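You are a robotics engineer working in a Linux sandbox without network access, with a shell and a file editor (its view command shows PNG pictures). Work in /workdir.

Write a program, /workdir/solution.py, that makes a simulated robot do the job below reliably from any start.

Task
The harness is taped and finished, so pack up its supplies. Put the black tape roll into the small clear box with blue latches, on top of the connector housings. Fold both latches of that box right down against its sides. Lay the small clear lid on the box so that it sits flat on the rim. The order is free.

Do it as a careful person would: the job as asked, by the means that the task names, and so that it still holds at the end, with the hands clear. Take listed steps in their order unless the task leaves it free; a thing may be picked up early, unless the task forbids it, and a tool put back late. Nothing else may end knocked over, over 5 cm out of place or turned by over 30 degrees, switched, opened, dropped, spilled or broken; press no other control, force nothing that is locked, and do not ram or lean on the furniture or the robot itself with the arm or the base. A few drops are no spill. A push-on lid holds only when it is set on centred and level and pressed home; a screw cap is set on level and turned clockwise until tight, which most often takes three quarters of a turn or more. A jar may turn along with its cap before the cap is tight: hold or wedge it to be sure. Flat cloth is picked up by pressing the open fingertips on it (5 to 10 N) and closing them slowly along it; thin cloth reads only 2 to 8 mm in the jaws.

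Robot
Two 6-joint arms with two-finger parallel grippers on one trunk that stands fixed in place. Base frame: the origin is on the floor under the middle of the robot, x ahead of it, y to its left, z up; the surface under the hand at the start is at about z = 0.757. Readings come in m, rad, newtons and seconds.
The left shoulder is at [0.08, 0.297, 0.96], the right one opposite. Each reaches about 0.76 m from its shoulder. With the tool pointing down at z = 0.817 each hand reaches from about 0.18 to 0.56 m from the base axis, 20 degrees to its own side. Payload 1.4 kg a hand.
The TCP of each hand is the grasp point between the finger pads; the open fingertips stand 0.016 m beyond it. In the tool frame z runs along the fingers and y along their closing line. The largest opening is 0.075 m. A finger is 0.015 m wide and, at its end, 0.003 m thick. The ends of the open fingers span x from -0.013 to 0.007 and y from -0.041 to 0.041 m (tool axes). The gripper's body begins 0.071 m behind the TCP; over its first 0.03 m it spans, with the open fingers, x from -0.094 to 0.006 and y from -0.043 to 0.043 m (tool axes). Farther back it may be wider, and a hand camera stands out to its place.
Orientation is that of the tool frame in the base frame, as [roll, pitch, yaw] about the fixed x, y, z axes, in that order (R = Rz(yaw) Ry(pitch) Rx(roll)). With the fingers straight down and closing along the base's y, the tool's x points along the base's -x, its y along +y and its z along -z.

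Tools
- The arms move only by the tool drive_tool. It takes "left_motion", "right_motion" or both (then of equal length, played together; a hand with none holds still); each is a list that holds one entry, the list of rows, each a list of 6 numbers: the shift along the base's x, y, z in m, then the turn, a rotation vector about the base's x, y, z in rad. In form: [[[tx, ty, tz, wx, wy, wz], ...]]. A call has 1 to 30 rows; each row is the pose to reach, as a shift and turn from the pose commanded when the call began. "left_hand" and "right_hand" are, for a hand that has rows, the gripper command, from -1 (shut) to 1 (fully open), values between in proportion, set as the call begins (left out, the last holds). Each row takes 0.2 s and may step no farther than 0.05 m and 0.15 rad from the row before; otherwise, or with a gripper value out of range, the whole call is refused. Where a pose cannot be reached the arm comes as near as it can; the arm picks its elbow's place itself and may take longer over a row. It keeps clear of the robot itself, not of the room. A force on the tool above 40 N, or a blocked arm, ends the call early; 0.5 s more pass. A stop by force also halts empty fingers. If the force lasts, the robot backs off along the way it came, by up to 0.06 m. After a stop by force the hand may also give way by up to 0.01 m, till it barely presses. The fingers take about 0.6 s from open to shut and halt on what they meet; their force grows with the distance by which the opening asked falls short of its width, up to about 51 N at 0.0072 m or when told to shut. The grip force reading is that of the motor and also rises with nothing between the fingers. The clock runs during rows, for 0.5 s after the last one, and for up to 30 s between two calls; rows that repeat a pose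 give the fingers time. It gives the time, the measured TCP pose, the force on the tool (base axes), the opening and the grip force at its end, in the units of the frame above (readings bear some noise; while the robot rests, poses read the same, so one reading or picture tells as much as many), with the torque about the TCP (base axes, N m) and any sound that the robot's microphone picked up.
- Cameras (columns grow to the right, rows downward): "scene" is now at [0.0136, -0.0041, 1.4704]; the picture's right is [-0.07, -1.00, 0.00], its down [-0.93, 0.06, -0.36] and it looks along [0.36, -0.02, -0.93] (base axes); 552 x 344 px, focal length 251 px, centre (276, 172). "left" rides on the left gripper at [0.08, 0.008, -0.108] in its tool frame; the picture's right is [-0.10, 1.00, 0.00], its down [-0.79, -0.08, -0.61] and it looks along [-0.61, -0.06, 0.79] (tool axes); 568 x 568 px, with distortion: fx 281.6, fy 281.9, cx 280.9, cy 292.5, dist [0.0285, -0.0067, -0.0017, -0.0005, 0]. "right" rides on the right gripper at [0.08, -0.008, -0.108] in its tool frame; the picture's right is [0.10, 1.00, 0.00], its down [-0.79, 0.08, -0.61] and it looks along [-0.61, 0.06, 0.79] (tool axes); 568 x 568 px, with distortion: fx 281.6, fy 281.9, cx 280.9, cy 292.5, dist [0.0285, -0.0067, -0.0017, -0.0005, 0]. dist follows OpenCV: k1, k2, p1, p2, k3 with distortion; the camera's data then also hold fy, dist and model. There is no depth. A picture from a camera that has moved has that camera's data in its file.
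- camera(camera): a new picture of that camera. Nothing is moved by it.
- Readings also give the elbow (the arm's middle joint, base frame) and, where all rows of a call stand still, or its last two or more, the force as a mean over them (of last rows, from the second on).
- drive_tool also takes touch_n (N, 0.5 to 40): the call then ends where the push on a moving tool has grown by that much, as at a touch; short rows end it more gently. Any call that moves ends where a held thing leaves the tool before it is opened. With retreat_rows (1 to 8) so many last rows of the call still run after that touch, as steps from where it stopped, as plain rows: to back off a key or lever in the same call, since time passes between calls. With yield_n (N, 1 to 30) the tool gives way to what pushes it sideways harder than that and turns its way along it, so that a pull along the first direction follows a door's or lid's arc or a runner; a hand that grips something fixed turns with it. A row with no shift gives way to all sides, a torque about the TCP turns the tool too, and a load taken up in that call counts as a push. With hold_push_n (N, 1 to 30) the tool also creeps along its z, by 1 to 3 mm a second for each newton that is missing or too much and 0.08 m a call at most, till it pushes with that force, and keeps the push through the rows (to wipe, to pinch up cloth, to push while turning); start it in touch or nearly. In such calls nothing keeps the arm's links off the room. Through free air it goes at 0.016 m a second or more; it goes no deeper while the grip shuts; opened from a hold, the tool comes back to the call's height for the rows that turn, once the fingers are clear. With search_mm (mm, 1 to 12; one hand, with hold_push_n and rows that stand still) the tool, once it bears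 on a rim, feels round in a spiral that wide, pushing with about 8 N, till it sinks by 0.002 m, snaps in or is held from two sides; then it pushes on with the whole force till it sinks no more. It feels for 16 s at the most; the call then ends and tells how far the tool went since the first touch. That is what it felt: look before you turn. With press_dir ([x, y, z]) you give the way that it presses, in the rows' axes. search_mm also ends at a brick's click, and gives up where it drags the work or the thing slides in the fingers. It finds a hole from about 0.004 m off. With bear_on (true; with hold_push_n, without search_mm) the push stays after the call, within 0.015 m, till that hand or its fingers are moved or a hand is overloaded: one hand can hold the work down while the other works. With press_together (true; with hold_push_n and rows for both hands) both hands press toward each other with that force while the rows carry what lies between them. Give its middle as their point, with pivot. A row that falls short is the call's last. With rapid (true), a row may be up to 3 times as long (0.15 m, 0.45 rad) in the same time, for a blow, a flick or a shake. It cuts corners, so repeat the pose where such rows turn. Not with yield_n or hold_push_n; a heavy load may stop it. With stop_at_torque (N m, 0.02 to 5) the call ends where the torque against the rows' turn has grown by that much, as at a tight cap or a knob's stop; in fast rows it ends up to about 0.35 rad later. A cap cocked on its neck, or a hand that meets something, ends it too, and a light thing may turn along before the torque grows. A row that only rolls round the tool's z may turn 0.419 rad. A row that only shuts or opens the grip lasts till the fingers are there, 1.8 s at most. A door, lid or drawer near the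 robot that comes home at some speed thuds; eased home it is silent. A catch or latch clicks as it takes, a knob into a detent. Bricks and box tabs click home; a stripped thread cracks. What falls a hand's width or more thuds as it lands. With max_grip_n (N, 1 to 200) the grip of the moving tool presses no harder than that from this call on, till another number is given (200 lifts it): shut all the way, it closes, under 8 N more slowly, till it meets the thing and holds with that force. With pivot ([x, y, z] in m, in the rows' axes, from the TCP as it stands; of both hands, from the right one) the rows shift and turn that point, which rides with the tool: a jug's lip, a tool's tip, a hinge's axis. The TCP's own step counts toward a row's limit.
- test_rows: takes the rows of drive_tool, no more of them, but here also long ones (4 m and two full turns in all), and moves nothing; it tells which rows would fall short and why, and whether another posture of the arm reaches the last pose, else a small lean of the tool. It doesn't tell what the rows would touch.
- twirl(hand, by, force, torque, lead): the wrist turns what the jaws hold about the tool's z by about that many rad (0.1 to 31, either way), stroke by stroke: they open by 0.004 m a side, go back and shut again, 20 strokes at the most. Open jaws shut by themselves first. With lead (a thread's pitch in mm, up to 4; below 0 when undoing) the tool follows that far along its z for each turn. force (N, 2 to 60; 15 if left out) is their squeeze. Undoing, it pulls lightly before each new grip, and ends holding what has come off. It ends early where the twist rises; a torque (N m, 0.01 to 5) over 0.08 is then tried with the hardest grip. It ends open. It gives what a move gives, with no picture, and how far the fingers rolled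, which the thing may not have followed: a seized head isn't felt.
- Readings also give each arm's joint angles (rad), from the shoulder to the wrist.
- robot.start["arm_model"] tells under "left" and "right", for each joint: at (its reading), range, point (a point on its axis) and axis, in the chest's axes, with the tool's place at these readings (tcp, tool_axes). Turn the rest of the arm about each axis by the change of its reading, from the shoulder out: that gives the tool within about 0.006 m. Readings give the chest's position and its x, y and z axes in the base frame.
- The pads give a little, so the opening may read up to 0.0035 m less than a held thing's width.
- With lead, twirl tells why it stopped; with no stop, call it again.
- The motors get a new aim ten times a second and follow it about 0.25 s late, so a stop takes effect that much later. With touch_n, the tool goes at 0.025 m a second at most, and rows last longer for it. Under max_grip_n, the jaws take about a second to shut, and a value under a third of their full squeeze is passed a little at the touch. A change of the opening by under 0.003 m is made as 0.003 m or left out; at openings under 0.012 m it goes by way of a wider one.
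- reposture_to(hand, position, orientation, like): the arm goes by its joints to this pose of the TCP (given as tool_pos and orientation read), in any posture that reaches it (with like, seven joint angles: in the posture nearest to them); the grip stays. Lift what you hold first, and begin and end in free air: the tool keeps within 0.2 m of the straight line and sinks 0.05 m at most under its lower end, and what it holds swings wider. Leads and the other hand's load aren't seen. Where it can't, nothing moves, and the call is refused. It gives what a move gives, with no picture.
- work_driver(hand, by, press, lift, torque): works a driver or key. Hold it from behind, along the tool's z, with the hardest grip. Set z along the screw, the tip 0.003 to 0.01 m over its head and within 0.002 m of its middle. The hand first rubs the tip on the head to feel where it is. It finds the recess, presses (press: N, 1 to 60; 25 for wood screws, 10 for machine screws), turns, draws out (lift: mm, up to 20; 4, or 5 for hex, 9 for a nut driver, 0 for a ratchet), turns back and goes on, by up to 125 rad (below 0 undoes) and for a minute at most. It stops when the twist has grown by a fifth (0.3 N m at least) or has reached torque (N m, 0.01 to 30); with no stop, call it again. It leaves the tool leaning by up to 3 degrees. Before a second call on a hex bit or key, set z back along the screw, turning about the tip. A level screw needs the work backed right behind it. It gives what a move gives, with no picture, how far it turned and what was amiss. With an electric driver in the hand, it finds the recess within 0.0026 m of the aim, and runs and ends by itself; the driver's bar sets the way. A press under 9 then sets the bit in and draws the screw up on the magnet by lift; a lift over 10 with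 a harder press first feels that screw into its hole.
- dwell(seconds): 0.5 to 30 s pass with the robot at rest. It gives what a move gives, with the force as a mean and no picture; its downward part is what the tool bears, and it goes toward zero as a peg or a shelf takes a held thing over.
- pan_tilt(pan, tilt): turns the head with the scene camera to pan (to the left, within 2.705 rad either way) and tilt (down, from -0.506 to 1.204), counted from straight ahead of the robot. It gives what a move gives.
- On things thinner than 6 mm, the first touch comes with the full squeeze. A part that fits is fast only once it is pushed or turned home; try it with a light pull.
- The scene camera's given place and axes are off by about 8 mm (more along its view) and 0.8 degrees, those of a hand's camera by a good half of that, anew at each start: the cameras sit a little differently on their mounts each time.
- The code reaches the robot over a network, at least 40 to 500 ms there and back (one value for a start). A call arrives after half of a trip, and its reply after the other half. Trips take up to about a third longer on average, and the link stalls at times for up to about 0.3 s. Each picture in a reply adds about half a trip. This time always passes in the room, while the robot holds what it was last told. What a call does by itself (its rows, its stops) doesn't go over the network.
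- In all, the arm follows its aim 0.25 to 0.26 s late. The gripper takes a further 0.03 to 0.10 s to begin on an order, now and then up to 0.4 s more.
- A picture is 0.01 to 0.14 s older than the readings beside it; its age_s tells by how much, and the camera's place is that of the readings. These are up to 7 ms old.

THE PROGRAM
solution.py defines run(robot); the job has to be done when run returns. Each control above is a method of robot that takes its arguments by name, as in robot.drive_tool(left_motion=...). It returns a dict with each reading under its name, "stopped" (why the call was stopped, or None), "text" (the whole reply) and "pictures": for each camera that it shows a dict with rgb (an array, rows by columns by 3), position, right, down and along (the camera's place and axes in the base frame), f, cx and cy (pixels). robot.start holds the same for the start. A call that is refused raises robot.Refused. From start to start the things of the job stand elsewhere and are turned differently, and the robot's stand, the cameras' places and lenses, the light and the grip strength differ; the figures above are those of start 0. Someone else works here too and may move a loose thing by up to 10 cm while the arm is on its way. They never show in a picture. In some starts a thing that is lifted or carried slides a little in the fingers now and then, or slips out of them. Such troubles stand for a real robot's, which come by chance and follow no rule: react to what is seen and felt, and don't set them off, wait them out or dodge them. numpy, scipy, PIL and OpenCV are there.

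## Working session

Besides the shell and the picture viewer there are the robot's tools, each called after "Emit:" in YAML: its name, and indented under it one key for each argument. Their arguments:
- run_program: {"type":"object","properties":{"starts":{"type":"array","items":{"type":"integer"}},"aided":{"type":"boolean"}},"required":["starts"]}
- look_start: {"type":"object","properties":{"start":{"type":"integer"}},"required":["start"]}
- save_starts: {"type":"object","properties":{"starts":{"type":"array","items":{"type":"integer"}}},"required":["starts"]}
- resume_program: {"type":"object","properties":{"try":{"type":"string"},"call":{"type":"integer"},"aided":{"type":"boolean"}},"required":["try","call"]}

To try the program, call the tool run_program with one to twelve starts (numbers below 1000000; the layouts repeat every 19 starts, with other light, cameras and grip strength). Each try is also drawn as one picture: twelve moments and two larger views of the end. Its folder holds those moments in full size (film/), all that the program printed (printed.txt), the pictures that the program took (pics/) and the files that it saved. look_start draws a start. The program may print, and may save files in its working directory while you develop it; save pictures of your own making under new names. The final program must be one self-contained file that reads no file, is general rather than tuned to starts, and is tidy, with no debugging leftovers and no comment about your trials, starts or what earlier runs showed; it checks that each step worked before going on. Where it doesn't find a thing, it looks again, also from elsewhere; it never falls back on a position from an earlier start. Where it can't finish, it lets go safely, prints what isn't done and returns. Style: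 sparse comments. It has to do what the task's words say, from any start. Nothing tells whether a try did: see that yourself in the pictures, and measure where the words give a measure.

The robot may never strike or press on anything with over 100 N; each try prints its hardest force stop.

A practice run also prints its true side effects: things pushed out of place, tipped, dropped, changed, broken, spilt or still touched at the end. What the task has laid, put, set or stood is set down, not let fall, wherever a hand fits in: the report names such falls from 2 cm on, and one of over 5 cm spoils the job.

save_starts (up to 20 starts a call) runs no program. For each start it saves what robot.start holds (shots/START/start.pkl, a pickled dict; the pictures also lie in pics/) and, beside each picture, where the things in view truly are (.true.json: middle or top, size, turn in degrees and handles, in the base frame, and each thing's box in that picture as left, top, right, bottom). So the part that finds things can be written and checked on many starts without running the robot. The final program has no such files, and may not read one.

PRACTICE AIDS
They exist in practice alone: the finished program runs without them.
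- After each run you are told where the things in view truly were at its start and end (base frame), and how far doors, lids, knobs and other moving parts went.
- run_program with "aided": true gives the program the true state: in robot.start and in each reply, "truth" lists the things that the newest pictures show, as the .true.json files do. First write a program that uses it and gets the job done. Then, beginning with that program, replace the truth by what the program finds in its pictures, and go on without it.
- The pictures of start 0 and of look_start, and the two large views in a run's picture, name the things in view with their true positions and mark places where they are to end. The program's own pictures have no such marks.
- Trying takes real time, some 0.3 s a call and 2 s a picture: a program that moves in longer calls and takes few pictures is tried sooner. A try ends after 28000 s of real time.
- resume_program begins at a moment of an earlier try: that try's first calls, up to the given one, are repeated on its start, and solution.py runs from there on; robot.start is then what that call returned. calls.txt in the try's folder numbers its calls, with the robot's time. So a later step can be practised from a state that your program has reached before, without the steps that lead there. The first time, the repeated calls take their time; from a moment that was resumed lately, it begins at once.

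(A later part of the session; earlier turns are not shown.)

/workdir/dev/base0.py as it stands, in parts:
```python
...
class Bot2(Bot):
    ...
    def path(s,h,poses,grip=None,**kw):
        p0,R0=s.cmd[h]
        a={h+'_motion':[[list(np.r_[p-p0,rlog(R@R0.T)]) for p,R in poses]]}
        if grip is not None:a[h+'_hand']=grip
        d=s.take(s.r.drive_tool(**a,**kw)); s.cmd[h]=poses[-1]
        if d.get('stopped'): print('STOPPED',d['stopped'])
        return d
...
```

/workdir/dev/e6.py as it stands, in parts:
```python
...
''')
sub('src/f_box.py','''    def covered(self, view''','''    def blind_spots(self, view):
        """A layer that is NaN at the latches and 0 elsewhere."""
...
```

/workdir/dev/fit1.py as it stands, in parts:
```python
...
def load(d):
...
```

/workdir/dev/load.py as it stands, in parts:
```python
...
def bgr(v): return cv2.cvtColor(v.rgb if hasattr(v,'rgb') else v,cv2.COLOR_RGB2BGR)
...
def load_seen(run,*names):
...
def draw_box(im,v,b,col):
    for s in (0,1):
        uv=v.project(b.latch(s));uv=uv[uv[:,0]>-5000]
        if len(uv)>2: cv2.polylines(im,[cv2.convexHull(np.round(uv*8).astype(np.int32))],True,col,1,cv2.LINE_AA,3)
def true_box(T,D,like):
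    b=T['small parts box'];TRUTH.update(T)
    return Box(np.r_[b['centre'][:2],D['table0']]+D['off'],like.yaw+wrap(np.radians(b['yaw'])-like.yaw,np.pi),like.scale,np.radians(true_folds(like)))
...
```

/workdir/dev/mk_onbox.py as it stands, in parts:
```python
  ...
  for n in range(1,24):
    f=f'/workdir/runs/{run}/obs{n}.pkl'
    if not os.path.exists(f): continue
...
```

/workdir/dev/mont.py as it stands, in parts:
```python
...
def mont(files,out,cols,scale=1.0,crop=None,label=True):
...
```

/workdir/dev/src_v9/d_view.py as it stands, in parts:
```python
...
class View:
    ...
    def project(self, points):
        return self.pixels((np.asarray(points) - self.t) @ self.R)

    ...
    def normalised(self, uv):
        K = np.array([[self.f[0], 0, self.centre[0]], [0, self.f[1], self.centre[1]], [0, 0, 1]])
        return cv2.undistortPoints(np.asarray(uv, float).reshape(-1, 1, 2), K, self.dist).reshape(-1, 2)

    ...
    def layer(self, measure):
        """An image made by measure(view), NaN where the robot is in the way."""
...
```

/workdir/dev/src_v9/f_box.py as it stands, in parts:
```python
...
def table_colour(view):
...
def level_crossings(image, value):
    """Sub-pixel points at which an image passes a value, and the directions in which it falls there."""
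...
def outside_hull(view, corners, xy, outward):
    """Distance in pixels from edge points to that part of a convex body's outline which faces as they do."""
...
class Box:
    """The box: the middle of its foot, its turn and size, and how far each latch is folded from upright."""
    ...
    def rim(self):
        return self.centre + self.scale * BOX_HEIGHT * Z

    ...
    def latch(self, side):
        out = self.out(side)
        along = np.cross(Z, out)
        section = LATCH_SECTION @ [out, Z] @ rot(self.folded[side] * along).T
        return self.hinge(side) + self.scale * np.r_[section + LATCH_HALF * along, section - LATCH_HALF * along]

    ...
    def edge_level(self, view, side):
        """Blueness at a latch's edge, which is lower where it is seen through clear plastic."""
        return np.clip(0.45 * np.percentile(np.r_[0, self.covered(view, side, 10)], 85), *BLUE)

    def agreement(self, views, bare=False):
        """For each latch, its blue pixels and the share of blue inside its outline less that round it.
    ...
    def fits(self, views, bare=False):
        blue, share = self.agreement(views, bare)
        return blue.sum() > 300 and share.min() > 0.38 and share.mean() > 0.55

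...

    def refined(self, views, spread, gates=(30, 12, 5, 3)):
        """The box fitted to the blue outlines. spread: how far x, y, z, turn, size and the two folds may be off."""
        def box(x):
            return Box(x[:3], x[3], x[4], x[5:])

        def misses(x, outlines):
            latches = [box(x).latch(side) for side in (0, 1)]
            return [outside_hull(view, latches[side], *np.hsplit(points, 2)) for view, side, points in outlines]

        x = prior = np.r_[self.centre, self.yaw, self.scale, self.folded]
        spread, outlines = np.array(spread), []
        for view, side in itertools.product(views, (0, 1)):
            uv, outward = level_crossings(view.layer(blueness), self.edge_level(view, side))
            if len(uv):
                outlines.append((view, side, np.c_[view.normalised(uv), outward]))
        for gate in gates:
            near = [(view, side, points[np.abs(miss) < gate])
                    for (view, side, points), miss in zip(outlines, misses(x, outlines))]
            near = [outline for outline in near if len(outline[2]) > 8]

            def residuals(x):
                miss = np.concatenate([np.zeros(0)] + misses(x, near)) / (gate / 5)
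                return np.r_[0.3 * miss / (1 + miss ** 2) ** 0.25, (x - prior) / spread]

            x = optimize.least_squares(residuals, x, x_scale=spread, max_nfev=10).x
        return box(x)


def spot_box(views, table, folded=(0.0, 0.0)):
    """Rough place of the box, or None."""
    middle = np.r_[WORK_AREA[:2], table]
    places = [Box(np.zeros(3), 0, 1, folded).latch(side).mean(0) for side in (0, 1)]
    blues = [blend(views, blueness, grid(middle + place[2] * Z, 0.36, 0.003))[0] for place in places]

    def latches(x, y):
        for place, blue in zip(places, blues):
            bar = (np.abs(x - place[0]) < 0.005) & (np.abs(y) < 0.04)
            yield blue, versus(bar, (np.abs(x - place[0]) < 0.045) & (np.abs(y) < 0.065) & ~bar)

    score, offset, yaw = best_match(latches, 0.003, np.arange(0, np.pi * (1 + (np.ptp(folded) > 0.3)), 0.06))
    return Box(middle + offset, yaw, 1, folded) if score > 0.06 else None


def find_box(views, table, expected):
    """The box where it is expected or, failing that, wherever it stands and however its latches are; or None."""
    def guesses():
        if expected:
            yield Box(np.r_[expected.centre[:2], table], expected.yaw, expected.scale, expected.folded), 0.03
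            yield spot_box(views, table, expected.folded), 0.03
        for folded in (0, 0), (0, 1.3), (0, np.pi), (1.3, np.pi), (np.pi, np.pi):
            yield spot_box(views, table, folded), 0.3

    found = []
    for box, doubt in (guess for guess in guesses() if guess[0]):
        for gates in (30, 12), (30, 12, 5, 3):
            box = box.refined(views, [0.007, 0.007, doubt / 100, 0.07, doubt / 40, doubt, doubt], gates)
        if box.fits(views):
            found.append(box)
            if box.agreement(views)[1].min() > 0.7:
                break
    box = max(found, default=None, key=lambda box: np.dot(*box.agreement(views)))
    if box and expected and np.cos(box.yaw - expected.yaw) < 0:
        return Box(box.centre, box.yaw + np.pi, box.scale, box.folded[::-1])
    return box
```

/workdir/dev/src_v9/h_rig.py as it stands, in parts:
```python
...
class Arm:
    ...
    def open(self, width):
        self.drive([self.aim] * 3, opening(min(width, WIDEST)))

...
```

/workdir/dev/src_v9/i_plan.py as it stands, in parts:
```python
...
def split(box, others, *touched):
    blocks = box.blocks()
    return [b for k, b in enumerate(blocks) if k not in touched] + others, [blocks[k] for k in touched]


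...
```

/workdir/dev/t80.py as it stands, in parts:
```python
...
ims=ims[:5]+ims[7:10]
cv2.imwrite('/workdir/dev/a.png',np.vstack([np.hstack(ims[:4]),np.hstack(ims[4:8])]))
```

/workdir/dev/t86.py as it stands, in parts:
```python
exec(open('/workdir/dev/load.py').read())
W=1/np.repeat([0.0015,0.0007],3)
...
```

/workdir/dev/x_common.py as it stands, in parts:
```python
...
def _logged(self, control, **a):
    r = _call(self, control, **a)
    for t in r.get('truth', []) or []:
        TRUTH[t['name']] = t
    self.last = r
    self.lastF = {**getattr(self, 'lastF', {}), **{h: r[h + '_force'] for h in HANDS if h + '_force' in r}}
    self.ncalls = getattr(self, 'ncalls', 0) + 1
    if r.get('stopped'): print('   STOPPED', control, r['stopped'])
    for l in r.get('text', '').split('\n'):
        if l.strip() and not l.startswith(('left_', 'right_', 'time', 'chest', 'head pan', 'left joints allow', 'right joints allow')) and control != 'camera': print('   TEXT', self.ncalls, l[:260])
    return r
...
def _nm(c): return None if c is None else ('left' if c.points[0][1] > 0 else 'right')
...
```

```bash
cd /workdir && sed -i "s/'right joints allow'))/'right joints allow', 'stops so far'))/" dev/x_common.py; grep -v "SNAPSHOT\|stops so far\|^  tape" runs/066_start318/log.txt | sed 's/Setback: a latch is out of reach./OOR/' | cut -c1-200 | tail -n +24 | head -60; grep -c . runs/066_start318/log.txt; grep -v "SNAPSHOT\|stops so far" runs/066_start312/log.txt | cut -c1-200 | grep -B6 -A3 Setback
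```

```text
obs2 8 err -5 -4 -0.2 folds 24 -2 true 180 180 agree [0.73 0.91] box 579 54 -135
OOR
obs3 8 err -3 -2 -0.1 folds 7 -1 true 180 180 agree [0.7  0.85] box 579 54 -135
OOR
obs4 8 err -2 -2 0.4 folds 13 1 true 180 180 agree [0.7  0.88] box 579 54 -135
OOR
   TEXT 328 left hand out of reach, approached as far as the arm can: row 1 (row 1: joint 4 at its end (1 is at the shoulder); short by 0.01 m and 0.017 rad)
obs5 8 err -3 -2 -0.3 folds 7 -3 true 180 180 agree [0.77 0.83] box 579 54 -135
OOR
obs6 8 err -4 -2 -0.1 folds 19 -1 true 180 180 agree [0.79 0.92] box 579 54 -135
OOR
obs7 8 err -4 -3 -0.0 folds 16 -0 true 180 180 agree [0.74 0.91] box 579 54 -135
OOR
obs8 8 err -2 -2 -0.1 folds 3 0 true 180 180 agree [0.78 0.88] box 579 54 -135
OOR
obs9 8 err -2 -1 0.2 folds 4 -0 true 180 180 agree [0.75 0.88] box 579 54 -135
OOR
obs10 8 err -2 -2 -0.3 folds 11 0 true 180 180 agree [0.71 0.9 ] box 579 54 -135
OOR
obs11 8 err -3 -0 0.1 folds 2 0 true 180 180 agree [0.8  0.85] box 579 54 -135
OOR
obs12 8 err -0 0 -0.3 folds -1 5 true 180 180 agree [0.83 0.86] box 579 54 -135
OOR
obs13 8 err -3 -0 -0.3 folds 4 1 true 180 180 agree [0.77 0.87] box 579 54 -135
OOR
obs14 8 err -4 1 0.0 folds -2 1 true 180 180 agree [0.8  0.87] box 579 54 -135
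OOR
obs15 8 err 3 3 0.2 folds 0 38 true 180 180 agree [0.88 0.71] box 579 54 -135
OOR
   TEXT 592 right hand out of reach, approached as far as the arm can: row 1 (row 1: the arm can't take that pose from this posture; short by 0.018 m and 0.035 rad)
Setback: the right arm did not get through: out of reach.
obs16 8 err -4 -1 0.2 folds -1 2 true 180 180 agree [0.83 0.89] box 579 54 -135
OOR
obs17 8 err -3 -1 0.1 folds 13 4 true 180 180 agree [0.79 0.89] box 579 54 -135
OOR
obs18 8 err -2 0 -0.0 folds 4 1 true 180 180 agree [0.79 0.88] box 579 54 -135
OOR
384
chk err 1 0 -0.6 folds 68 -12 true 70 0 agree [0.96 0.76] box 566 38 159
2 a 60 o 15; 2 a 61 o 15; 5 a 78 o 20; 5 a 93 o 21; 5 a 109 o 21; 5 a 122 o 20; 5 a 139 o 19; chk err -2 2 -0.6 folds 163 -13 true 145 0 agree [0.98 0.78] box 566 38 159
eased 68 1.4; chk err -9 3 -1.7 folds 161 -12 true 145 0 agree [0.71 0.41] box 566 39 159
bite     r tip -3 -7 folds [176.   0.] w 16.7 F [-1. -2.  4.] | box [0.559, 0.046] 155.0 tilt 6
   TEXT 113 right hand out of reach, approached as far as the arm can: row 1 (row 1: the arm can't take that pose from this posture; short by 0.0 m and 0.07 rad)
flat     r tip -1 -18 folds [180.   0.] w 20.1 F [-0. -1.  2.] | box [0.56, 0.049] 157.0 tilt 1
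Setback: a latch was not squeezed flat.
obs1 8 err -1 -0 -0.0 folds 178 -3 true 180 0 agree [0.92 0.83] box 560 51 157
  tape [-3.  1.  8.] 0.27 lid [-1.  2. -9.] 0.2 0.39 0.42 | true tape -55 278 z 9 yaw -35 tilt 0  lid 93 246 z 10 yaw -30 tilt 0
chk err -1 -2 -1.4 folds 178 -3 true 180 0 agree [0.68 0.71] box 560 51 157
--
  tape [-3.  2. 10.] 0.25 lid [-2.  1. -9.] 0.2 0.39 0.46 | true tape -194 205 z 9 yaw -4 tilt 0  lid -50 254 z 10 yaw 1 tilt 0
chk err -0 1 -0.1 folds 181 180 true 180 180 agree [0.98 0.87] box 554 51 126
took r w 2.4; chk err -2 -1 -0.1 folds 180 182 true 180 180 agree [0.92 0.9 ] box 565 36 158
obs3 8 err -1 1 -0.3 folds 180 179 true 180 180 agree [0.95 1.  ] box 565 36 158
  tape [-3. -0.  8.] 0.25 lid [-3.  2. -9.] -0.4 0.45 0.46 | true tape -40 267 z 9 yaw -36 tilt 0  lid 108 232 z 10 yaw -31 tilt 0
tape (array([71., 38.,  8.]), -0.0) (array([74., 53., 15.]), 0.016) tape 15 329 z 9 yaw -37 tilt 0
Setback: the tape has moved.
obs4 8 err -1 1 -0.3 folds 179 181 true 180 180 agree [0.94 1.  ] box 565 36 158
  tape [-3.  2. 11.] 0.27 lid [-2.  0. -9.] 0.2 0.41 0.54 | true tape 25 341 z 9 yaw -37 tilt 0  lid 108 232 z 10 yaw -31 tilt 0
tape (array([-3.,  2., 11.]), 0.202) (array([-1.,  2.,  9.]), 0.219) tape 25 341 z 9 yaw -37 tilt 0
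```

```bash
cd /workdir && cat dev/mont.py; cat > dev/t90.py <<'EOF'
exec(open('/workdir/dev/load.py').read())
S=load_seen('066_start318','obs2')
print([s[0] for s in S])
ims=[]
for label,v,T,O,D in S:
    im=bgr(v); draw_box(im,v,O['box'],(0,0,255)); cv2.putText(im,label,(5,20),0,0.7,(0,255,255),2); ims.append(cv2.resize(im,(380,380)))
while len(ims)%5: ims.append(ims[0]*0)
cv2.imwrite('dev/a.png',np.vstack([np.hstack(ims[i:i+5]) for i in range(0,len(ims),5)]))
EOF
python3 dev/t90.py
```

```text
import sys,cv2,numpy as np
def mont(files,out,cols,scale=1.0,crop=None,label=True):
    ims=[]
    for f in files:
        im=cv2.imread(f) if isinstance(f,str) else f
        if crop: im=im[crop[1]:crop[3],crop[0]:crop[2]]
        im=cv2.resize(im,None,fx=scale,fy=scale,interpolation=cv2.INTER_CUBIC if scale>1 else cv2.INTER_AREA)
        if label and isinstance(f,str): cv2.putText(im,f[-32:],(3,12),0,0.4,(0,255,255),1)
        ims.append(im)
    h=max(i.shape[0] for i in ims);w=max(i.shape[1] for i in ims)
    rows=(len(ims)+cols-1)//cols
    M=np.zeros((rows*h,cols*w,3),np.uint8)
    for k,i in enumerate(ims): M[k//cols*h:k//cols*h+i.shape[0],k%cols*w:k%cols*w+i.shape[1]]=i
    cv2.imwrite(out,M)
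if __name__=='__main__':
    mont(sys.argv[4:],sys.argv[1],int(sys.argv[2]),float(sys.argv[3]))
['check', 'check', 'check', 'check', 'obs', 'obs', 'obs', 'obs', 'obs', 'obs', 'obs', 'obs']
```

View /workdir/dev/a.png

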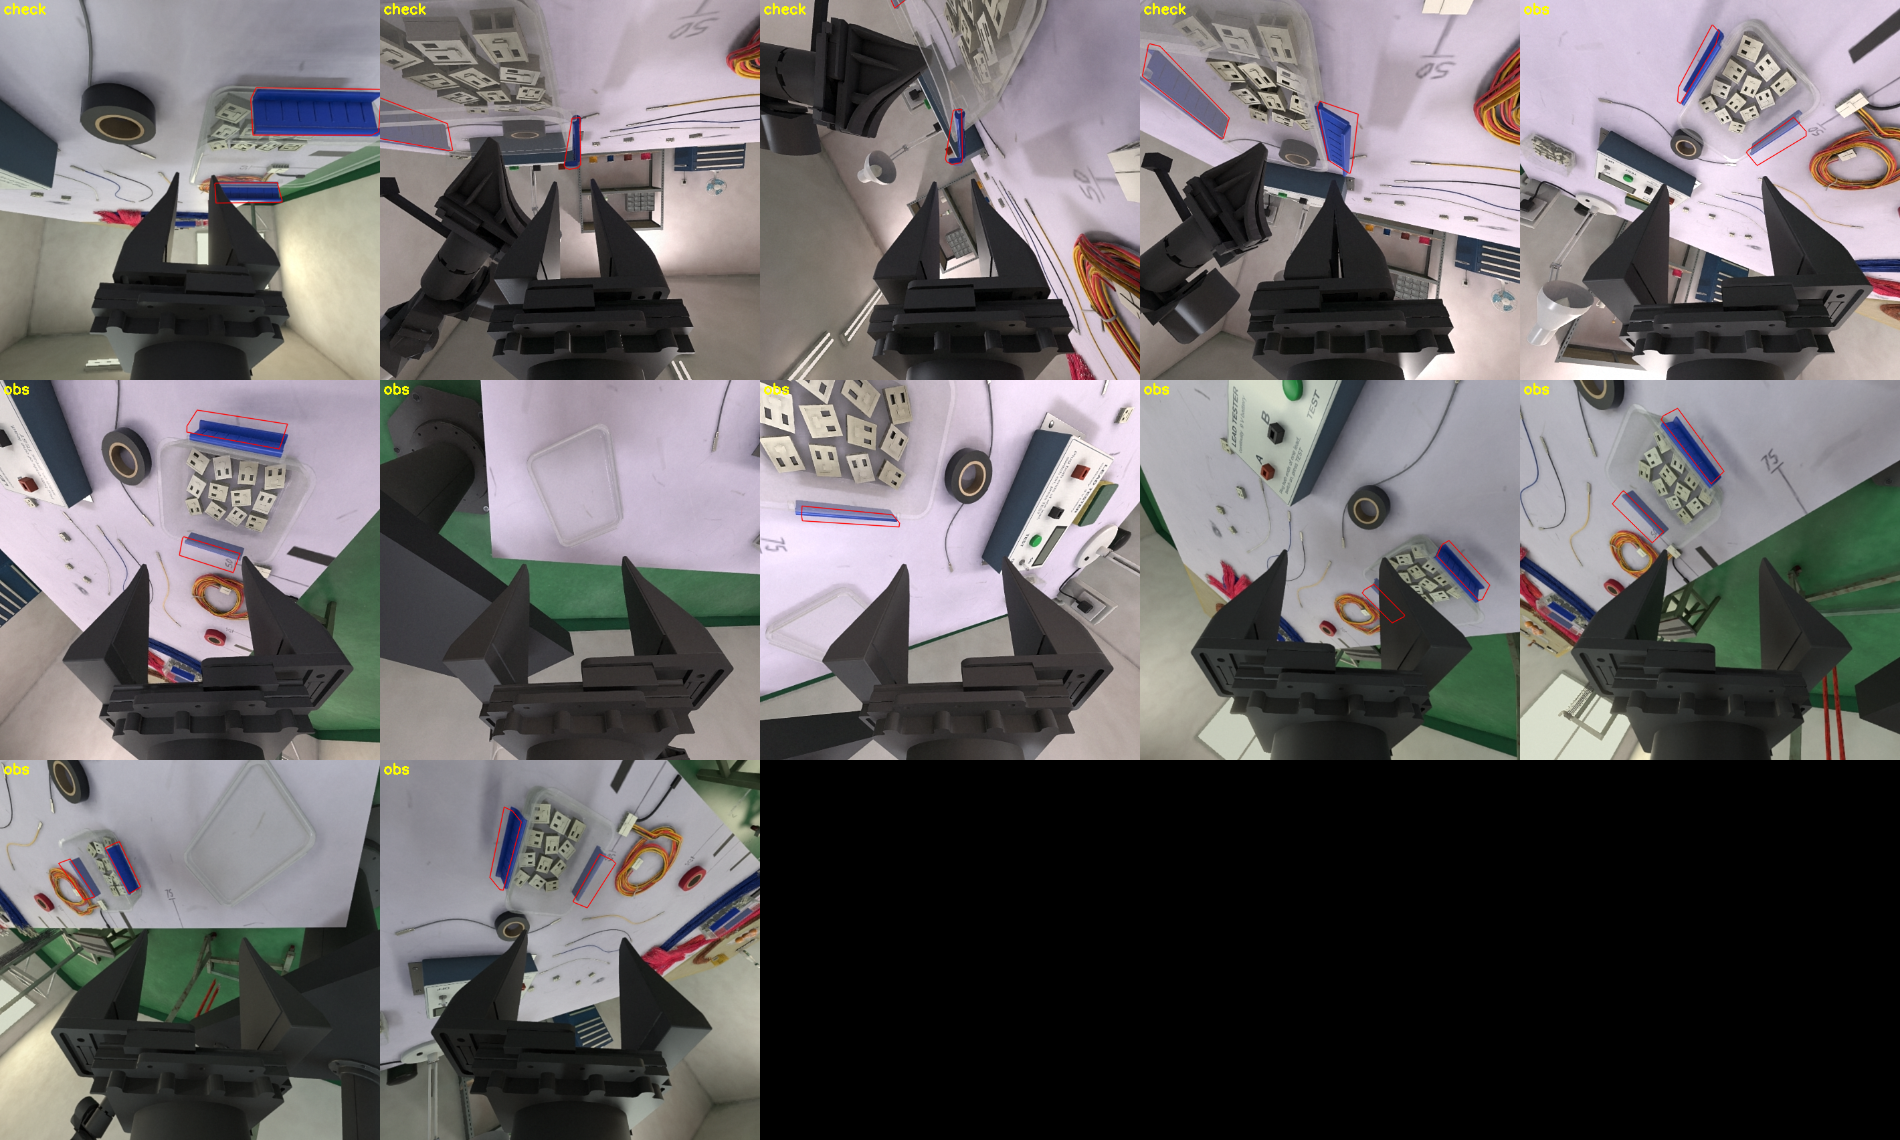

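```bash
cd /workdir && cat > dev/t91.py <<'EOF'
exec(open('/workdir/dev/load.py').read())
np.set_printoptions(precision=3)
for run,ns in (('066_start318',(0,1,2,3,10)),('066_start343',(0,2,4,11,13))):
    for n in ns:
        D=pickle.load(open(f'runs/{run}/obs{n}.pkl','rb'));b=D['job']['box'][1]
        print(run,n,'z-table %.1f mm scale %.3f'%((b['centre'][2]-D['job']['table'])*1e3,b['scale']),np.degrees(b['folded']).round())
ims=[]
for n in (3,5,8):
    for label,v,T,O,D in load_seen('066_start343','obs%d'%n):
        if label!='check':continue
        im=bgr(v); tb=true_box(T,D,O['box']); draw_box(im,v,tb,(0,0,255)); ims.append(im)
        b=np.nan_to_num(v.layer(blueness)); g=cv2.cvtColor(np.clip(b*1500,0,255).astype(np.uint8),cv2.COLOR_GRAY2BGR); draw_box(g,v,tb,(0,0,255)); ims.append(g)
        print(table_colour(v),[tb.edge_level(v,s) for s in (0,1)])
mont(ims[::2]+ims[1::2],'dev/a.png',3,0.9)
for n in (0,1,2):
    for label,v,T,O,D in load_seen('066_start343','obs%d'%n):
        if _nm(v.chain)=='right': c=table_colour(v); print(label[:3],'%.0f %.3f %.3f;'%(c[1],c[0]/c[1],c[2]/c[1]),end=' ')
EOF
python3 dev/t91.py; ls -d runs/*/ | wc -l; ls runs/*/obs0_seen.pkl | wc -l; nproc; free -g | head -2
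```

```text
066_start318 0 z-table -1.0 mm scale 0.994 [ 1. -1.]
066_start318 1 z-table -0.5 mm scale 0.995 [  2. 178.]
066_start318 2 z-table -24.8 mm scale 0.996 [24. -2.]
066_start318 3 z-table -28.2 mm scale 1.024 [ 7. -1.]
066_start318 10 z-table -28.7 mm scale 1.022 [11.  0.]
066_start343 0 z-table 0.2 mm scale 0.998 [ 1. -5.]
066_start343 2 z-table 0.7 mm scale 1.001 [177. 180.]
066_start343 4 z-table -0.9 mm scale 1.002 [174. 170.]
066_start343 11 z-table -8.0 mm scale 1.004 [116. 169.]
066_start343 13 z-table -0.1 mm scale 1.002 [109. 180.]
[142. 138. 141.] [np.float32(0.045), np.float32(0.045)]
[160. 155. 155.] [np.float32(0.045), np.float32(0.045)]
[162.5 156.  154. ] [np.float32(0.045), np.float32(0.05000087)]
obs 146 1.027 1.055; obs 137 1.029 1.058; obs 151 1.033 1.053; obs 150 1.027 1.063; obs 143 1.035 1.049; obs 149 1.027 1.047; obs 156 1.029 1.029; obs 173 1.023 1.058; obs 159 1.025 1.057; obs 163 1.031 1.049; obs 157 1.025 1.057; obs 143 1.028 1.063; obs 144 1.028 1.069; obs 149 1.027 1.054; obs 145 1.028 1.062; che 140 1.036 1.000; che 148 1.027 1.000; che 147 1.027 1.010; che 150 1.020 1.000; che 159 1.031 1.044; che 154 1.032 1.019; che 167 1.036 1.036; che 163 1.031 1.031; obs 152 1.033 1.059; obs 153 1.033 1.046; obs 158 1.025 1.044; obs 143 1.028 1.042; obs 155 1.026 1.052; obs 165 1.036 1.030; obs 126 1.032 1.056; obs 150 1.033 1.053; 171
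67
2
               total        used        free      shared  buff/cache   available
Mem:               3           0           2           0           0           3
```

View /workdir/dev/a.png

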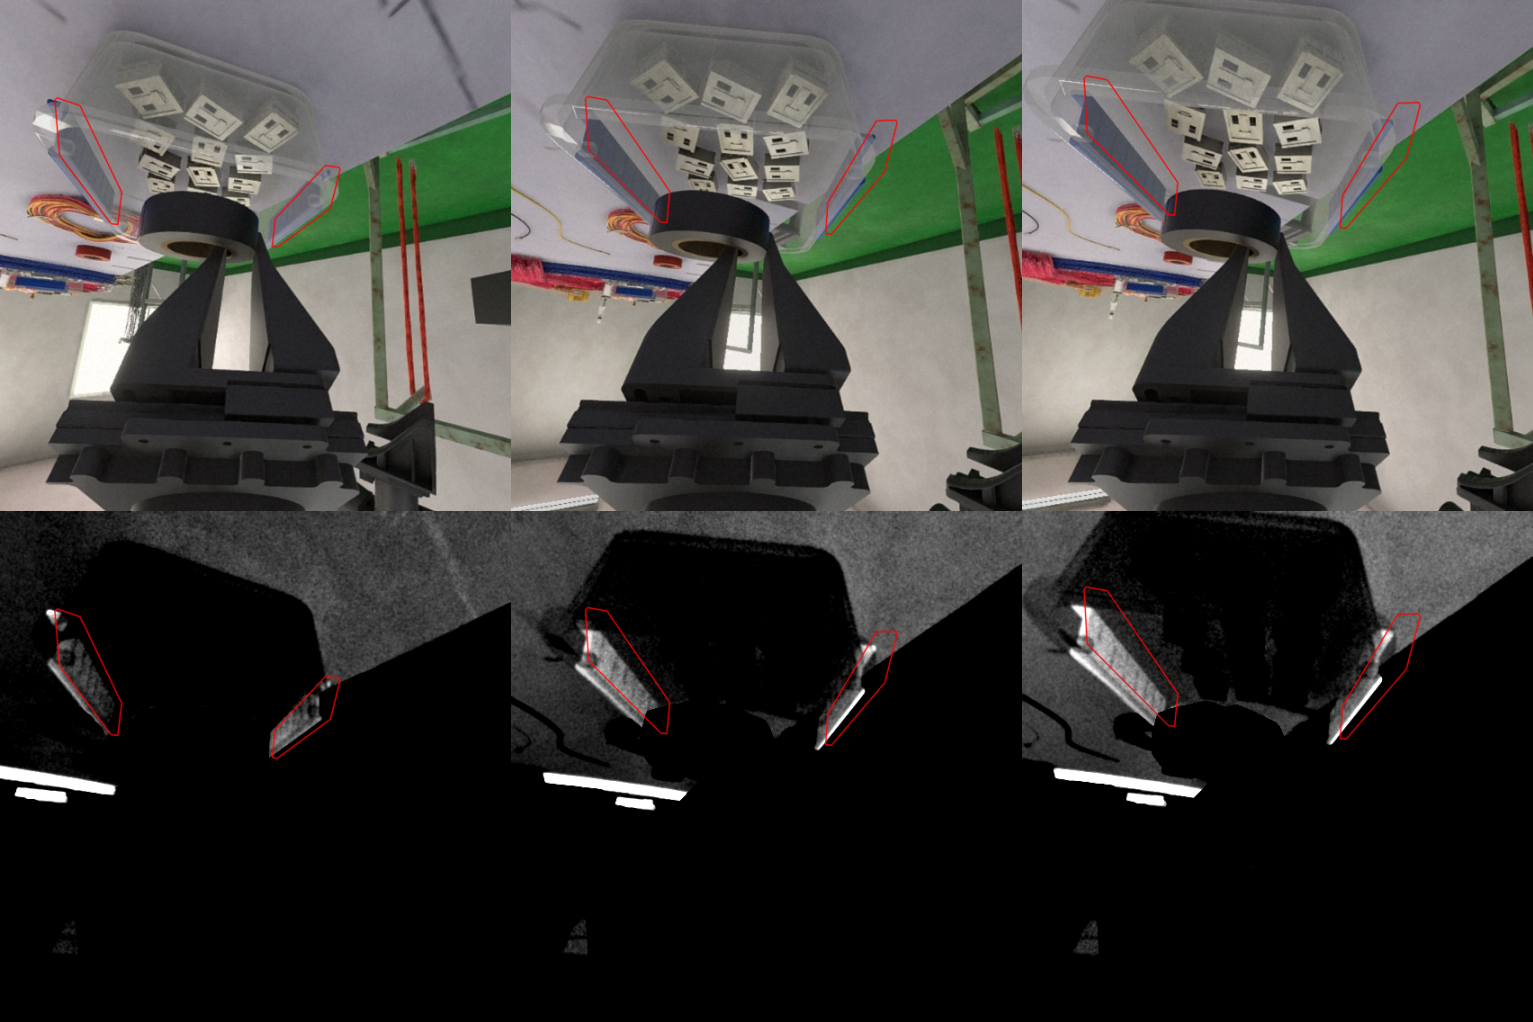

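```bash
cd /workdir && cat > dev/t92.py <<'EOF'
# regression of find_box on all saved observations.  usage: t92.py tag part mode
exec(open('/workdir/dev/load.py').read())
tag,part,mode=sys.argv[1],int(sys.argv[2]),sys.argv[3]
cv2.setNumThreads(1)
runs=sorted(f.split('/')[1] for f in glob.glob('runs/*/obs0_seen.pkl'))
runs=[r for r in runs if int(r[:3])>=int(os.environ.get('FROM',54))][part::2]
out=[]
for run in runs:
    for n in range(0,22):
        if not os.path.exists(f'runs/{run}/obs{n}_seen.pkl'): continue
        if run=='066_start318' and n>4: continue
        S=[s for s in load_seen(run,'obs%d'%n) if s[0]=='obs']
        if not S: continue
        V=[s[1] for s in S];T,O,D=S[-1][2:]
        if 'job' not in D or 'table' not in D['job']: continue
        loaded=any(len(v.load) for v in V)
        if os.environ.get('NOLOAD'): V=[v for v in V if not len(v.load)]
        exp=O.get('box'); table=D['job']['table']
        tb=true_box(T,D,exp or Box(None,0))
        if mode=='blind' and exp: exp=Box(exp.centre+[0.06,0.05,0],exp.yaw+0.3,exp.scale,(0,0) if tb.folded.min()>1 else (np.pi,np.pi))
        t0=time.time(); b=find_box(V,table,exp) if V else None; dt=time.time()-t0
        covered=abs(T['small box lid']['centre'][2]-D['table0']-0.065)<0.004
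        if b is None: out.append((run,n,loaded,covered,None,dt)); continue
        tb=true_box(T,D,b)
        out.append((run,n,loaded,covered,np.r_[(b.centre-tb.centre)[:2]*1e3,(b.centre[2]-table)*1e3,np.degrees(b.yaw-tb.yaw),b.scale*100,np.degrees(b.folded-tb.folded),100*b.agreement(V)[1]],dt))
pickle.dump(out,open(f'dev/reg_{tag}_{mode}_{part}.pkl','wb'))
EOF
cat > dev/t93.py <<'EOF'
import pickle,sys,numpy as np
np.set_printoptions(precision=1,suppress=True,linewidth=190)
for name in sys.argv[1:]:
    L=sorted(sum((pickle.load(open(f'dev/reg_{name}_{p}.pkl','rb')) for p in (0,1)),[]),key=lambda o:o[:2])
    E=np.array([o[4] for o in L if o[4] is not None])
    print('==',name,len(L),'none',sum(o[4] is None for o in L),'time %.1f'%np.mean([o[5] for o in L]),'med|e|',np.median(np.abs(E),0),'p95',np.percentile(np.abs(E),95,0)[:7])
    F=np.array([o[4] for o in L if o[4] is not None and o[1]==0]); print('  first: z %.1f+-%.1f scale %.1f+-%.1f'%(F[:,2].mean(),F[:,2].std(),F[:,4].mean(),F[:,4].std()))
    bad=[o for o in L if o[4] is None or np.hypot(*o[4][:2])>6 or abs(o[4][2])>4 or abs(o[4][3])>3 or np.abs(o[4][5:7]).max()>20]
    print('  bad',len(bad))
    for o in bad[:22]: print('  ',o[0][1:3]+'_'+o[0][9:],o[1],'L'*o[2]+'C'*o[3],o[4])
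EOF
export OMP_NUM_THREADS=1 OPENBLAS_NUM_THREADS=1
time (for p in 0 1; do (python3 dev/t92.py old $p known; python3 dev/t92.py old $p blind) & done; wait); python3 dev/t93.py old_known old_blind
```

```text
Still running in the background as job /tmp/bash_jobs.1000/5c97883df8d1 (pid 4439).
```

```bash
cat /tmp/bash_jobs.1000/5c97883df8d1/stdout; tail -5 /tmp/bash_jobs.1000/5c97883df8d1/stderr
```

```text
== old_known 210 none 0 time 1.4 med|e| [ 0.6  0.6  0.6  0.4 99.8  1.6  1.7 93.6 92.9] p95 [  3.3   4.3   2.5   0.9 100.7  17.   10.8]
  first: z -0.2+-0.9 scale 99.5+-0.3
  bad 19
   61_210 1  [  8.3  -2.1  13.5  -0.1 100.5 184.2 228.3  81.4  96.5]
   61_210 2  [  0.4   1.1  -4.4  -0.5 101.  -11.2   9.2  81.5  69.4]
   66_318 2  [  -4.5   -4.4  -24.8   -0.2   99.6 -156.1 -182.    72.5   90.6]
   66_318 3  [  -2.8   -1.8  -28.2   -0.1  102.4 -173.2 -181.1   70.2   84.9]
   66_318 4  [  -1.7   -2.1  -27.2    0.4  103.1 -167.4 -178.6   70.    88.2]
   66_343 4 L [  2.1  -9.3  -0.9  -5.3 100.2  -6.2 -10.1  76.5  78.2]
   66_343 6 L [ -0.4 -12.9  -1.1   0.8 100.1 -14.7 -22.1  59.7  81.7]
   66_343 7 L [  2.3  -4.8  -0.1   0.7 100.  -14.7 -21.2  75.5  88.8]
   66_343 8 L [  4.1 -10.8  -3.9  -6.2 101.5 -20.4  -4.9  69.5  78.1]
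   66_343 9 L [  6.   -7.4  -0.5  -2.6 101.5 -20.4 -11.   79.8  94.9]
   66_343 10 L [  3.4  -5.2  -0.6  -0.6 101.6 -18.9 -12.7  78.9  93.9]
   66_343 11 L [  7.5  -7.5  -8.   -1.3 100.4 -63.5 -11.5  81.6  97.4]
   66_343 12 L [  0.   -1.1  -0.1   0.6 100.4 -72.1 -10.2  76.8  91.5]
   66_343 13 L [  0.9   0.1  -0.1   0.2 100.2 -70.8  -0.4  75.7 100. ]
   66_343 14 L [  6.6  -1.2  -3.1   0.8 100.4 -20.4  14.2  65.7  99.4]
   66_343 16 L [  5.6  -4.2  -1.1  -1.7 100.6 -11.6   0.1  76.5  89.6]
   66_343 17 L [ -1.5 -10.3   0.3  -2.6 100.1 -10.1  -6.1  75.5  93.6]
   66_343 18 L [ -5.3 -10.4   0.7   0.6 100.3 -11.3  -5.5  62.   97.3]
   66_343 19 L [ -4.2 -10.7   0.1   0.6 100.  -10.9  -7.4  70.   98.2]
== old_blind 210 none 6 time 3.4 med|e| [  0.9   0.9   6.7   0.4 100.8  71.5  22.9  82.9  88.2] p95 [  4.5   4.3  30.3   0.9 105.8 181.5 181.6]
  first: z -0.2+-0.9 scale 99.5+-0.3
  bad 130
   54_200 1  [   0.     0.   -24.9   -0.6  101.  -173.  -173.8   76.9   80.8]
   54_200 2  [   0.9   -1.2  -28.1   -0.4  103.4 -171.1 -177.5   79.    88.1]
   54_200 3  [   1.7   -0.9  -27.7   -0.8  104.8 -180.  -179.2   81.9   83.6]
   54_202 2  [  -0.9    3.2  -28.7    0.4  104.3 -184.1 -167.9   79.1   73.5]
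   54_202 4  [   0.3    1.2  -28.9   -0.1  104.1 -172.1 -171.4   80.1   74.6]
   54_202 5 L [  1.4  -2.6  -3.7   0.1 101.  -97.7   7.4  72.9  72.1]
   54_202 6 C [ -0.9   0.5   0.2   0.2 101.1  -0.2 -20.7  92.8  66.2]
   54_203 2  [  -2.7   -0.   -26.     0.5  104.6 -172.8 -177.4   72.    87.5]
   54_203 3  [  -2.2   -0.9  -26.6    0.5  104.1 -169.7 -178.9   73.    85. ]
   54_203 4 L None
   54_204 1  [  -1.6    1.3   -1.6   -0.2   99.7 -133.9   -0.2   73.7   93. ]
   54_204 3  [  -3.8   -0.6  -26.6    0.3  101.7 -164.9 -180.5   74.3   89.4]
   54_204 4  [  -2.5   -2.   -26.9   -0.1  101.4 -166.8 -180.7   72.1   89. ]
   54_204 5  [  -3.1   -1.1  -28.2    0.1  101.7 -162.9 -181.5   75.2   89.2]
   54_204 7 L None
   54_205 3  [   0.    -1.1  -26.4   -1.3  103.2 -174.4 -179.1   79.8   90. ]
   54_205 4  [   0.2    0.7  -28.7   -0.5  105.7 -179.8 -180.    83.    87.5]
   54_206 1  [  -1.5   -2.9  -25.4   -0.3  100.7 -162.8 -178.6   75.6   89.6]
   54_206 2  [  -0.3    0.1  -25.1   -0.7  102.6 -171.9 -176.1   78.2   83.9]
   54_206 3  [  -0.2   -1.6  -25.3   -0.8  102.2 -168.7 -176.7   75.5   86.9]
   54_208 1  [  -1.3   -1.3  -29.    -0.   106.4 -175.9 -180.1   76.8   81.7]
   54_208 2  [  -0.4   -1.6  -28.4   -0.3  105.2 -174.4 -180.3   77.    79.4]

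real	10m21.603s
user	16m37.683s
sys	0m9.239s
```

```bash
cd /workdir && python3 - <<'EOF'
p='src/f_box.py';s=open(p).read()
a=s.index("    def refined(self, views, spread");b=s.index("def spot_box")
s=s[:a]+'''    def refolded(self, views):
        """The box with each latch at the fold that accounts for the most blue, if that is clearly more than now."""
        folds = np.r_[[self.folded], np.linspace([0, 0], np.pi, 9)]
        scores = np.array([np.prod(Box(self.centre, self.yaw, self.scale, f).agreement(views), 0) for f in folds])
        scores[0] = 1.15 * scores[0] + 200
        return Box(self.centre, self.yaw, self.scale, folds[scores.argmax(0), [0, 1]])

    def refined(self, views, spread, gates=(30, 12, 5, 3)):
        """The box fitted to the blue outlines. spread: how far x, y, z, turn, size and the two folds may be off."""
        def box(change):
            x = np.r_[self.centre, self.yaw, self.scale, self.folded] + change * spread
            return Box(x[:3], x[3], x[4], x[5:])

        def misses(change, outlines):
            latches = [box(change).latch(side) for side in (0, 1)]
            return [outside_hull(view, latches[side], *np.hsplit(points, 2)) for view, side, points in outlines]

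        change, outlines = np.zeros(len(spread)), []
        for view, side in itertools.product(views, (0, 1)):
            uv, outward = level_crossings(view.layer(blueness), self.edge_level(view, side))
            if len(uv):
                outlines.append((view, side, np.c_[view.normalised(uv), outward]))
        for gate in gates:
            near = [(view, side, points[np.abs(miss) < gate])
                    for (view, side, points), miss in zip(outlines, misses(change, outlines))]
            near = [outline for outline in near if len(outline[2]) > 8]

            def residuals(change):
                miss = np.concatenate([np.zeros(0)] + misses(change, near)) / (gate / 5)
                return np.r_[0.3 * miss / (1 + miss ** 2) ** 0.25, change]

            change = optimize.least_squares(residuals, change, max_nfev=10).x
        return box(change)


'''+s[b:]
a=s.index("def find_box")
s=s[:a]+'''def find_box(views, table, expected):
    """The box where it is expected or, failing that, wherever it stands and however its latches are; or None."""
    def guesses():
        if expected:
            yield expected
            yield spot_box(views, table, expected.folded)
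        for folded in (0, 0), (np.pi, np.pi), (0, np.pi), (0, 1.3), (1.3, np.pi):
            yield spot_box(views, table, folded)

    found, spread = [], [0.007, 0.007, 0, 0.07, 0 if expected else 0.008, 0.05, 0.05]
    for guess in filter(None, guesses()):
        box = Box(np.r_[guess.centre[:2], table], guess.yaw, (expected or guess).scale, guess.folded)
        box = box.refined(views, spread, (30, 12)).refolded(views).refined(views, spread)
        if box.fits(views):
            found.append(box)
            if box.agreement(views)[1].min() > 0.8:
                break
'''+s[s.index("    box = max(found, default=None"):]
open(p,'w').write(s)
EOF
export OMP_NUM_THREADS=1 OPENBLAS_NUM_THREADS=1 NOLOAD=1
time (for p in 0 1; do (python3 dev/t92.py new $p known) & done; wait); python3 dev/t93.py new_known
```

```text
== new_known 210 none 0 time 1.7 med|e| [ 0.7  0.5  0.   0.3 99.8  2.1  1.7 93.7 93. ] p95 [  1.9   1.3   0.    0.8 100.7   8.1   5.5]
  first: z 0.0+-0.0 scale 99.5+-0.7
  bad 2
   61_210 2  [ -0.6  -0.4   0.   -0.4 100.5 -13.2 111.4  78.1  92.5]
   62_226 1  [ 0.5 -0.2  0.   0.9 99.6 21.4 -1.  93.8 95.6]
real	3m34.485s
user	5m51.111s
sys	0m4.783s
```

```bash
cd /workdir && python3 - <<'EOF'
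p='src/f_box.py';s=open(p).read()
s=s.replace("change = optimize.least_squares(residuals, change, max_nfev=10).x","change = optimize.least_squares(residuals, change, bounds=(-7, 7), max_nfev=10).x")
s=s.replace("[0.007, 0.007, 0, 0.07, 0 if expected","[0.007, 0.007, 0.0003, 0.07, 0 if expected")
open(p,'w').write(s)
EOF
grep -v "SNAP\|stops so" runs/061_start210/log.txt | cut -c1-160 | grep -A1 "^obs[123] "
export OMP_NUM_THREADS=1 OPENBLAS_NUM_THREADS=1 NOLOAD=1
time (for p in 0 1; do (python3 dev/t92.py new $p known; python3 dev/t92.py new $p blind) & done; wait); python3 dev/t93.py new_known new_blind
```

```text
obs1 8 err 8 -2 -0.1 folds 184 228 true 0 0 agree [0.81 0.97] box 494 202 162
  tape [-2. -1.  6.] 0.07 lid [-2. -1. -9.] -0.3 0.40 0.77 | true tape -233 164 z 9 yaw 29 tilt 0  lid 101 191 z 10 yaw 75 tilt 0
--
obs2 8 err 0 1 -0.5 folds -11 9 true 0 0 agree [0.82 0.69] box 494 202 162
  tape [-4. -1.  7.] 0.11 lid [ 0. -1. -9.] -1.4 0.44 0.80 | true tape -233 164 z 9 yaw 29 tilt 0  lid 101 191 z 10 yaw 75 tilt 0
--
obs3 8 err -3 -1 -0.4 folds 179 152 true 180 151 agree [0.97 0.93] box 470 174 135
  tape [-4. -0.  7.] 0.17 lid [-2.  1. -9.] -0.3 0.48 0.74 | true tape -279 4 z 9 yaw 56 tilt 0  lid 6 179 z 10 yaw -78 tilt 0
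Still running in the background as job /tmp/bash_jobs.1000/09386a5f5584 (pid 4517).
```

```bash
cd /workdir; tail -n +9 /tmp/bash_jobs.1000/09386a5f5584/stdout; tail -4 /tmp/bash_jobs.1000/09386a5f5584/stderr; grep -v "SNAP\|stops so\|^  tape" runs/061_start210/log.txt | cut -c1-160 | head -12
```

```text
== new_known 210 none 0 time 1.7 med|e| [ 0.6  0.5  0.5  0.3 99.8  1.6  1.6 93.7 93.1] p95 [  1.8   1.3   1.7   0.8 100.6   9.6   5.1]
  first: z -0.1+-0.8 scale 99.5+-0.3
  bad 3
   61_210 2  [ -0.4  -0.3  -0.3  -0.3 100.5 -12.9 111.3  78.9  92.8]
   62_226 1  [ 0.1 -0.5  0.9  0.8 99.6 23.  -2.1 93.7 93.7]
   66_318 3  [ -1.3  -0.7  -0.1  -0.1  99.6 -25.7  -3.9  84.   87.4]
== new_blind 210 none 6 time 3.2 med|e| [ 0.6  0.5  0.4  0.3 99.8  1.9  1.5 93.4 93.2] p95 [  1.8   1.4   1.5   0.8 100.6  16.9   5.5]
  first: z -0.1+-0.8 scale 99.5+-0.3
  bad 18
   54_202 5 L None
   54_203 4 L None
   54_204 7 L None
   61_204 1  [ -1.3   0.    0.1   0.1  99.2 107.2  -0.   96.2  93.8]
   61_210 2  [ -0.4  -0.3  -0.3  -0.3 100.5 -12.9 111.3  78.9  92.8]
   61_211 5  [ -1.5  -1.2  -0.2  -0.2 100.3 -65.9   2.8  83.5  96.6]
   61_211 9  [ -0.4  -0.6   0.8  -0.5 100.3 -26.9  -0.9  82.1  96.3]
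   61_212 5 C None
   61_213 2  [13.5  6.2  1.4 -0.1 99.6 -2.1  0.4 80.1 85.3]
   62_217 2  [-0.6  1.4  1.1  0.3 98.7 -2.7 43.4 93.8 85.1]
   62_221 6 L None
   62_222 2  [ -1.5  -2.6  -0.3   0.1  99.6 -58.4   4.6  89.1  91.4]
   62_226 1  [ 0.1 -0.5  0.9  0.8 99.6 23.  -2.2 93.7 93.7]
   66_312 1  [ -1.1  -0.1   0.9  -0.1 100.2  -1.3 118.1  91.9  97.5]
   66_312 6 C None
   66_318 1  [ -0.7  -1.8   0.2  -0.3  99.4 108.2  -1.4  95.9  90.9]
   66_318 3  [ -1.3  -0.7  -0.1  -0.1  99.6 -25.7  -3.9  84.   87.4]
   66_343 18 L [ -18.3    8.    -0.2    0.1  100.1 -174.8  -64.8   80.8   96.8]

real	10m19.781s
user	17m18.878s
sys	0m9.605s
obs0 27 err 0 0 0.2 folds 0 -4 true 0 0 agree [0.92 0.87] box 495 202 161
chk err 0 0 0.4 folds -1 -5 true 0 0 agree [0.96 0.94] box 495 202 161
took l w 2.7; Setback: the left arm gave way.
obs1 8 err 8 -2 -0.1 folds 184 228 true 0 0 agree [0.81 0.97] box 494 202 162
chk err 6 -4 -0.8 folds 184 228 true 0 0 agree [-0.34  0.41] box 494 202 162
Setback: the box is not as it was expected.
obs2 8 err 0 1 -0.5 folds -11 9 true 0 0 agree [0.82 0.69] box 494 202 162
chk err 1 -4 0.8 folds -11 9 true 0 0 agree [0.75 0.87] box 494 202 162
took l w 2.7; held l w 2.7; chk err -2 2 1.1 folds -10 9 true 0 0 agree [0.63 0.7 ] box 491 198 163
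pinched r w 9.7; tilted r w 8.6; chk err -1 6 0.9 folds 45 7 true 52 0 agree [0.76 0.82] box 488 196 163
chk err 3 1 0.9 folds 45 7 true 52 0 agree [0.77 0.98] box 488 196 163
2 a 47 o 7; 2 a 44 o 10; 5 a 44 o 11; 7 a 54 o 15; 7 a 57 o 16; 10 a 81 o 23; 10 a 85 o 22; 12 a 91 o 23; 15 a 139 o 25; chk err 6 7 -2.1 folds 143 8 true 141 0
```

```bash
cd /workdir && cat > dev/t94.py <<'EOF'
exec(open('/workdir/dev/load.py').read())
ims=[]
for run,n in (('061_start210',2),('061_start204',1),('066_start318',3),('062_start222',2)):
    S=[s for s in load_seen(run,'obs%d'%n) if s[0]=='obs'];V=[s[1] for s in S];T,O,D=S[-1][2:]
    tb=true_box(T,D,O['box'])
    sc=np.array([np.prod(Box(tb.centre,tb.yaw,tb.scale,(f,f)).agreement(V),0) for f in np.linspace(0,np.pi,17)])
    print(run,n,np.degrees(tb.folded));print((sc.T/100).round().astype(int))
    for v in V[:8]:
        im=bgr(v);draw_box(im,v,tb,(0,0,255));u,w=v.project(tb.rim());u,w=np.clip([u,w],130,438)
        ims.append(cv2.warpAffine(im,np.array([[0.9,0,0.9*(130-u)],[0,0.9,0.9*(130-w)]]),(234,234)))
mont(ims,'dev/a.png',8)
EOF
python3 dev/t94.py
```

```text
061_start210 2 [0. 0.]
[[67 38 16  4 -1 -2 -3 -4 -4 -3  3  3  5  7  8  9 22]
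 [47 45 38 33 30 28 27 26 27 27 56 51 45 39 28 15 12]]
061_start204 1 [  0.1 180. ]
[[ 78  67  59  54  51  48  47  47  48  52  78  63  45  29  20  18  16]
 [  5  22  31  50  72  77  87  91 101 106 118 124 131 138 153 179 203]]
066_start318 3 [180. 180.]
[[ 2 -1 -1 -2 -2 -2 -2 -3 -2 -1 25 26 26 29 43 61 70]
 [10 13 28 34 35 38 39 39 40 42 56 58 62 68 77 88 92]]
062_start222 2 [180. 180.]
[[  3   1   0  -1  -1  -1  -1  -1   0   1  31  32  34  37  50  69  77]
 [  8  24  27  34  37  36  36  41  46  54  76  82  87  93 106 121 139]]
```

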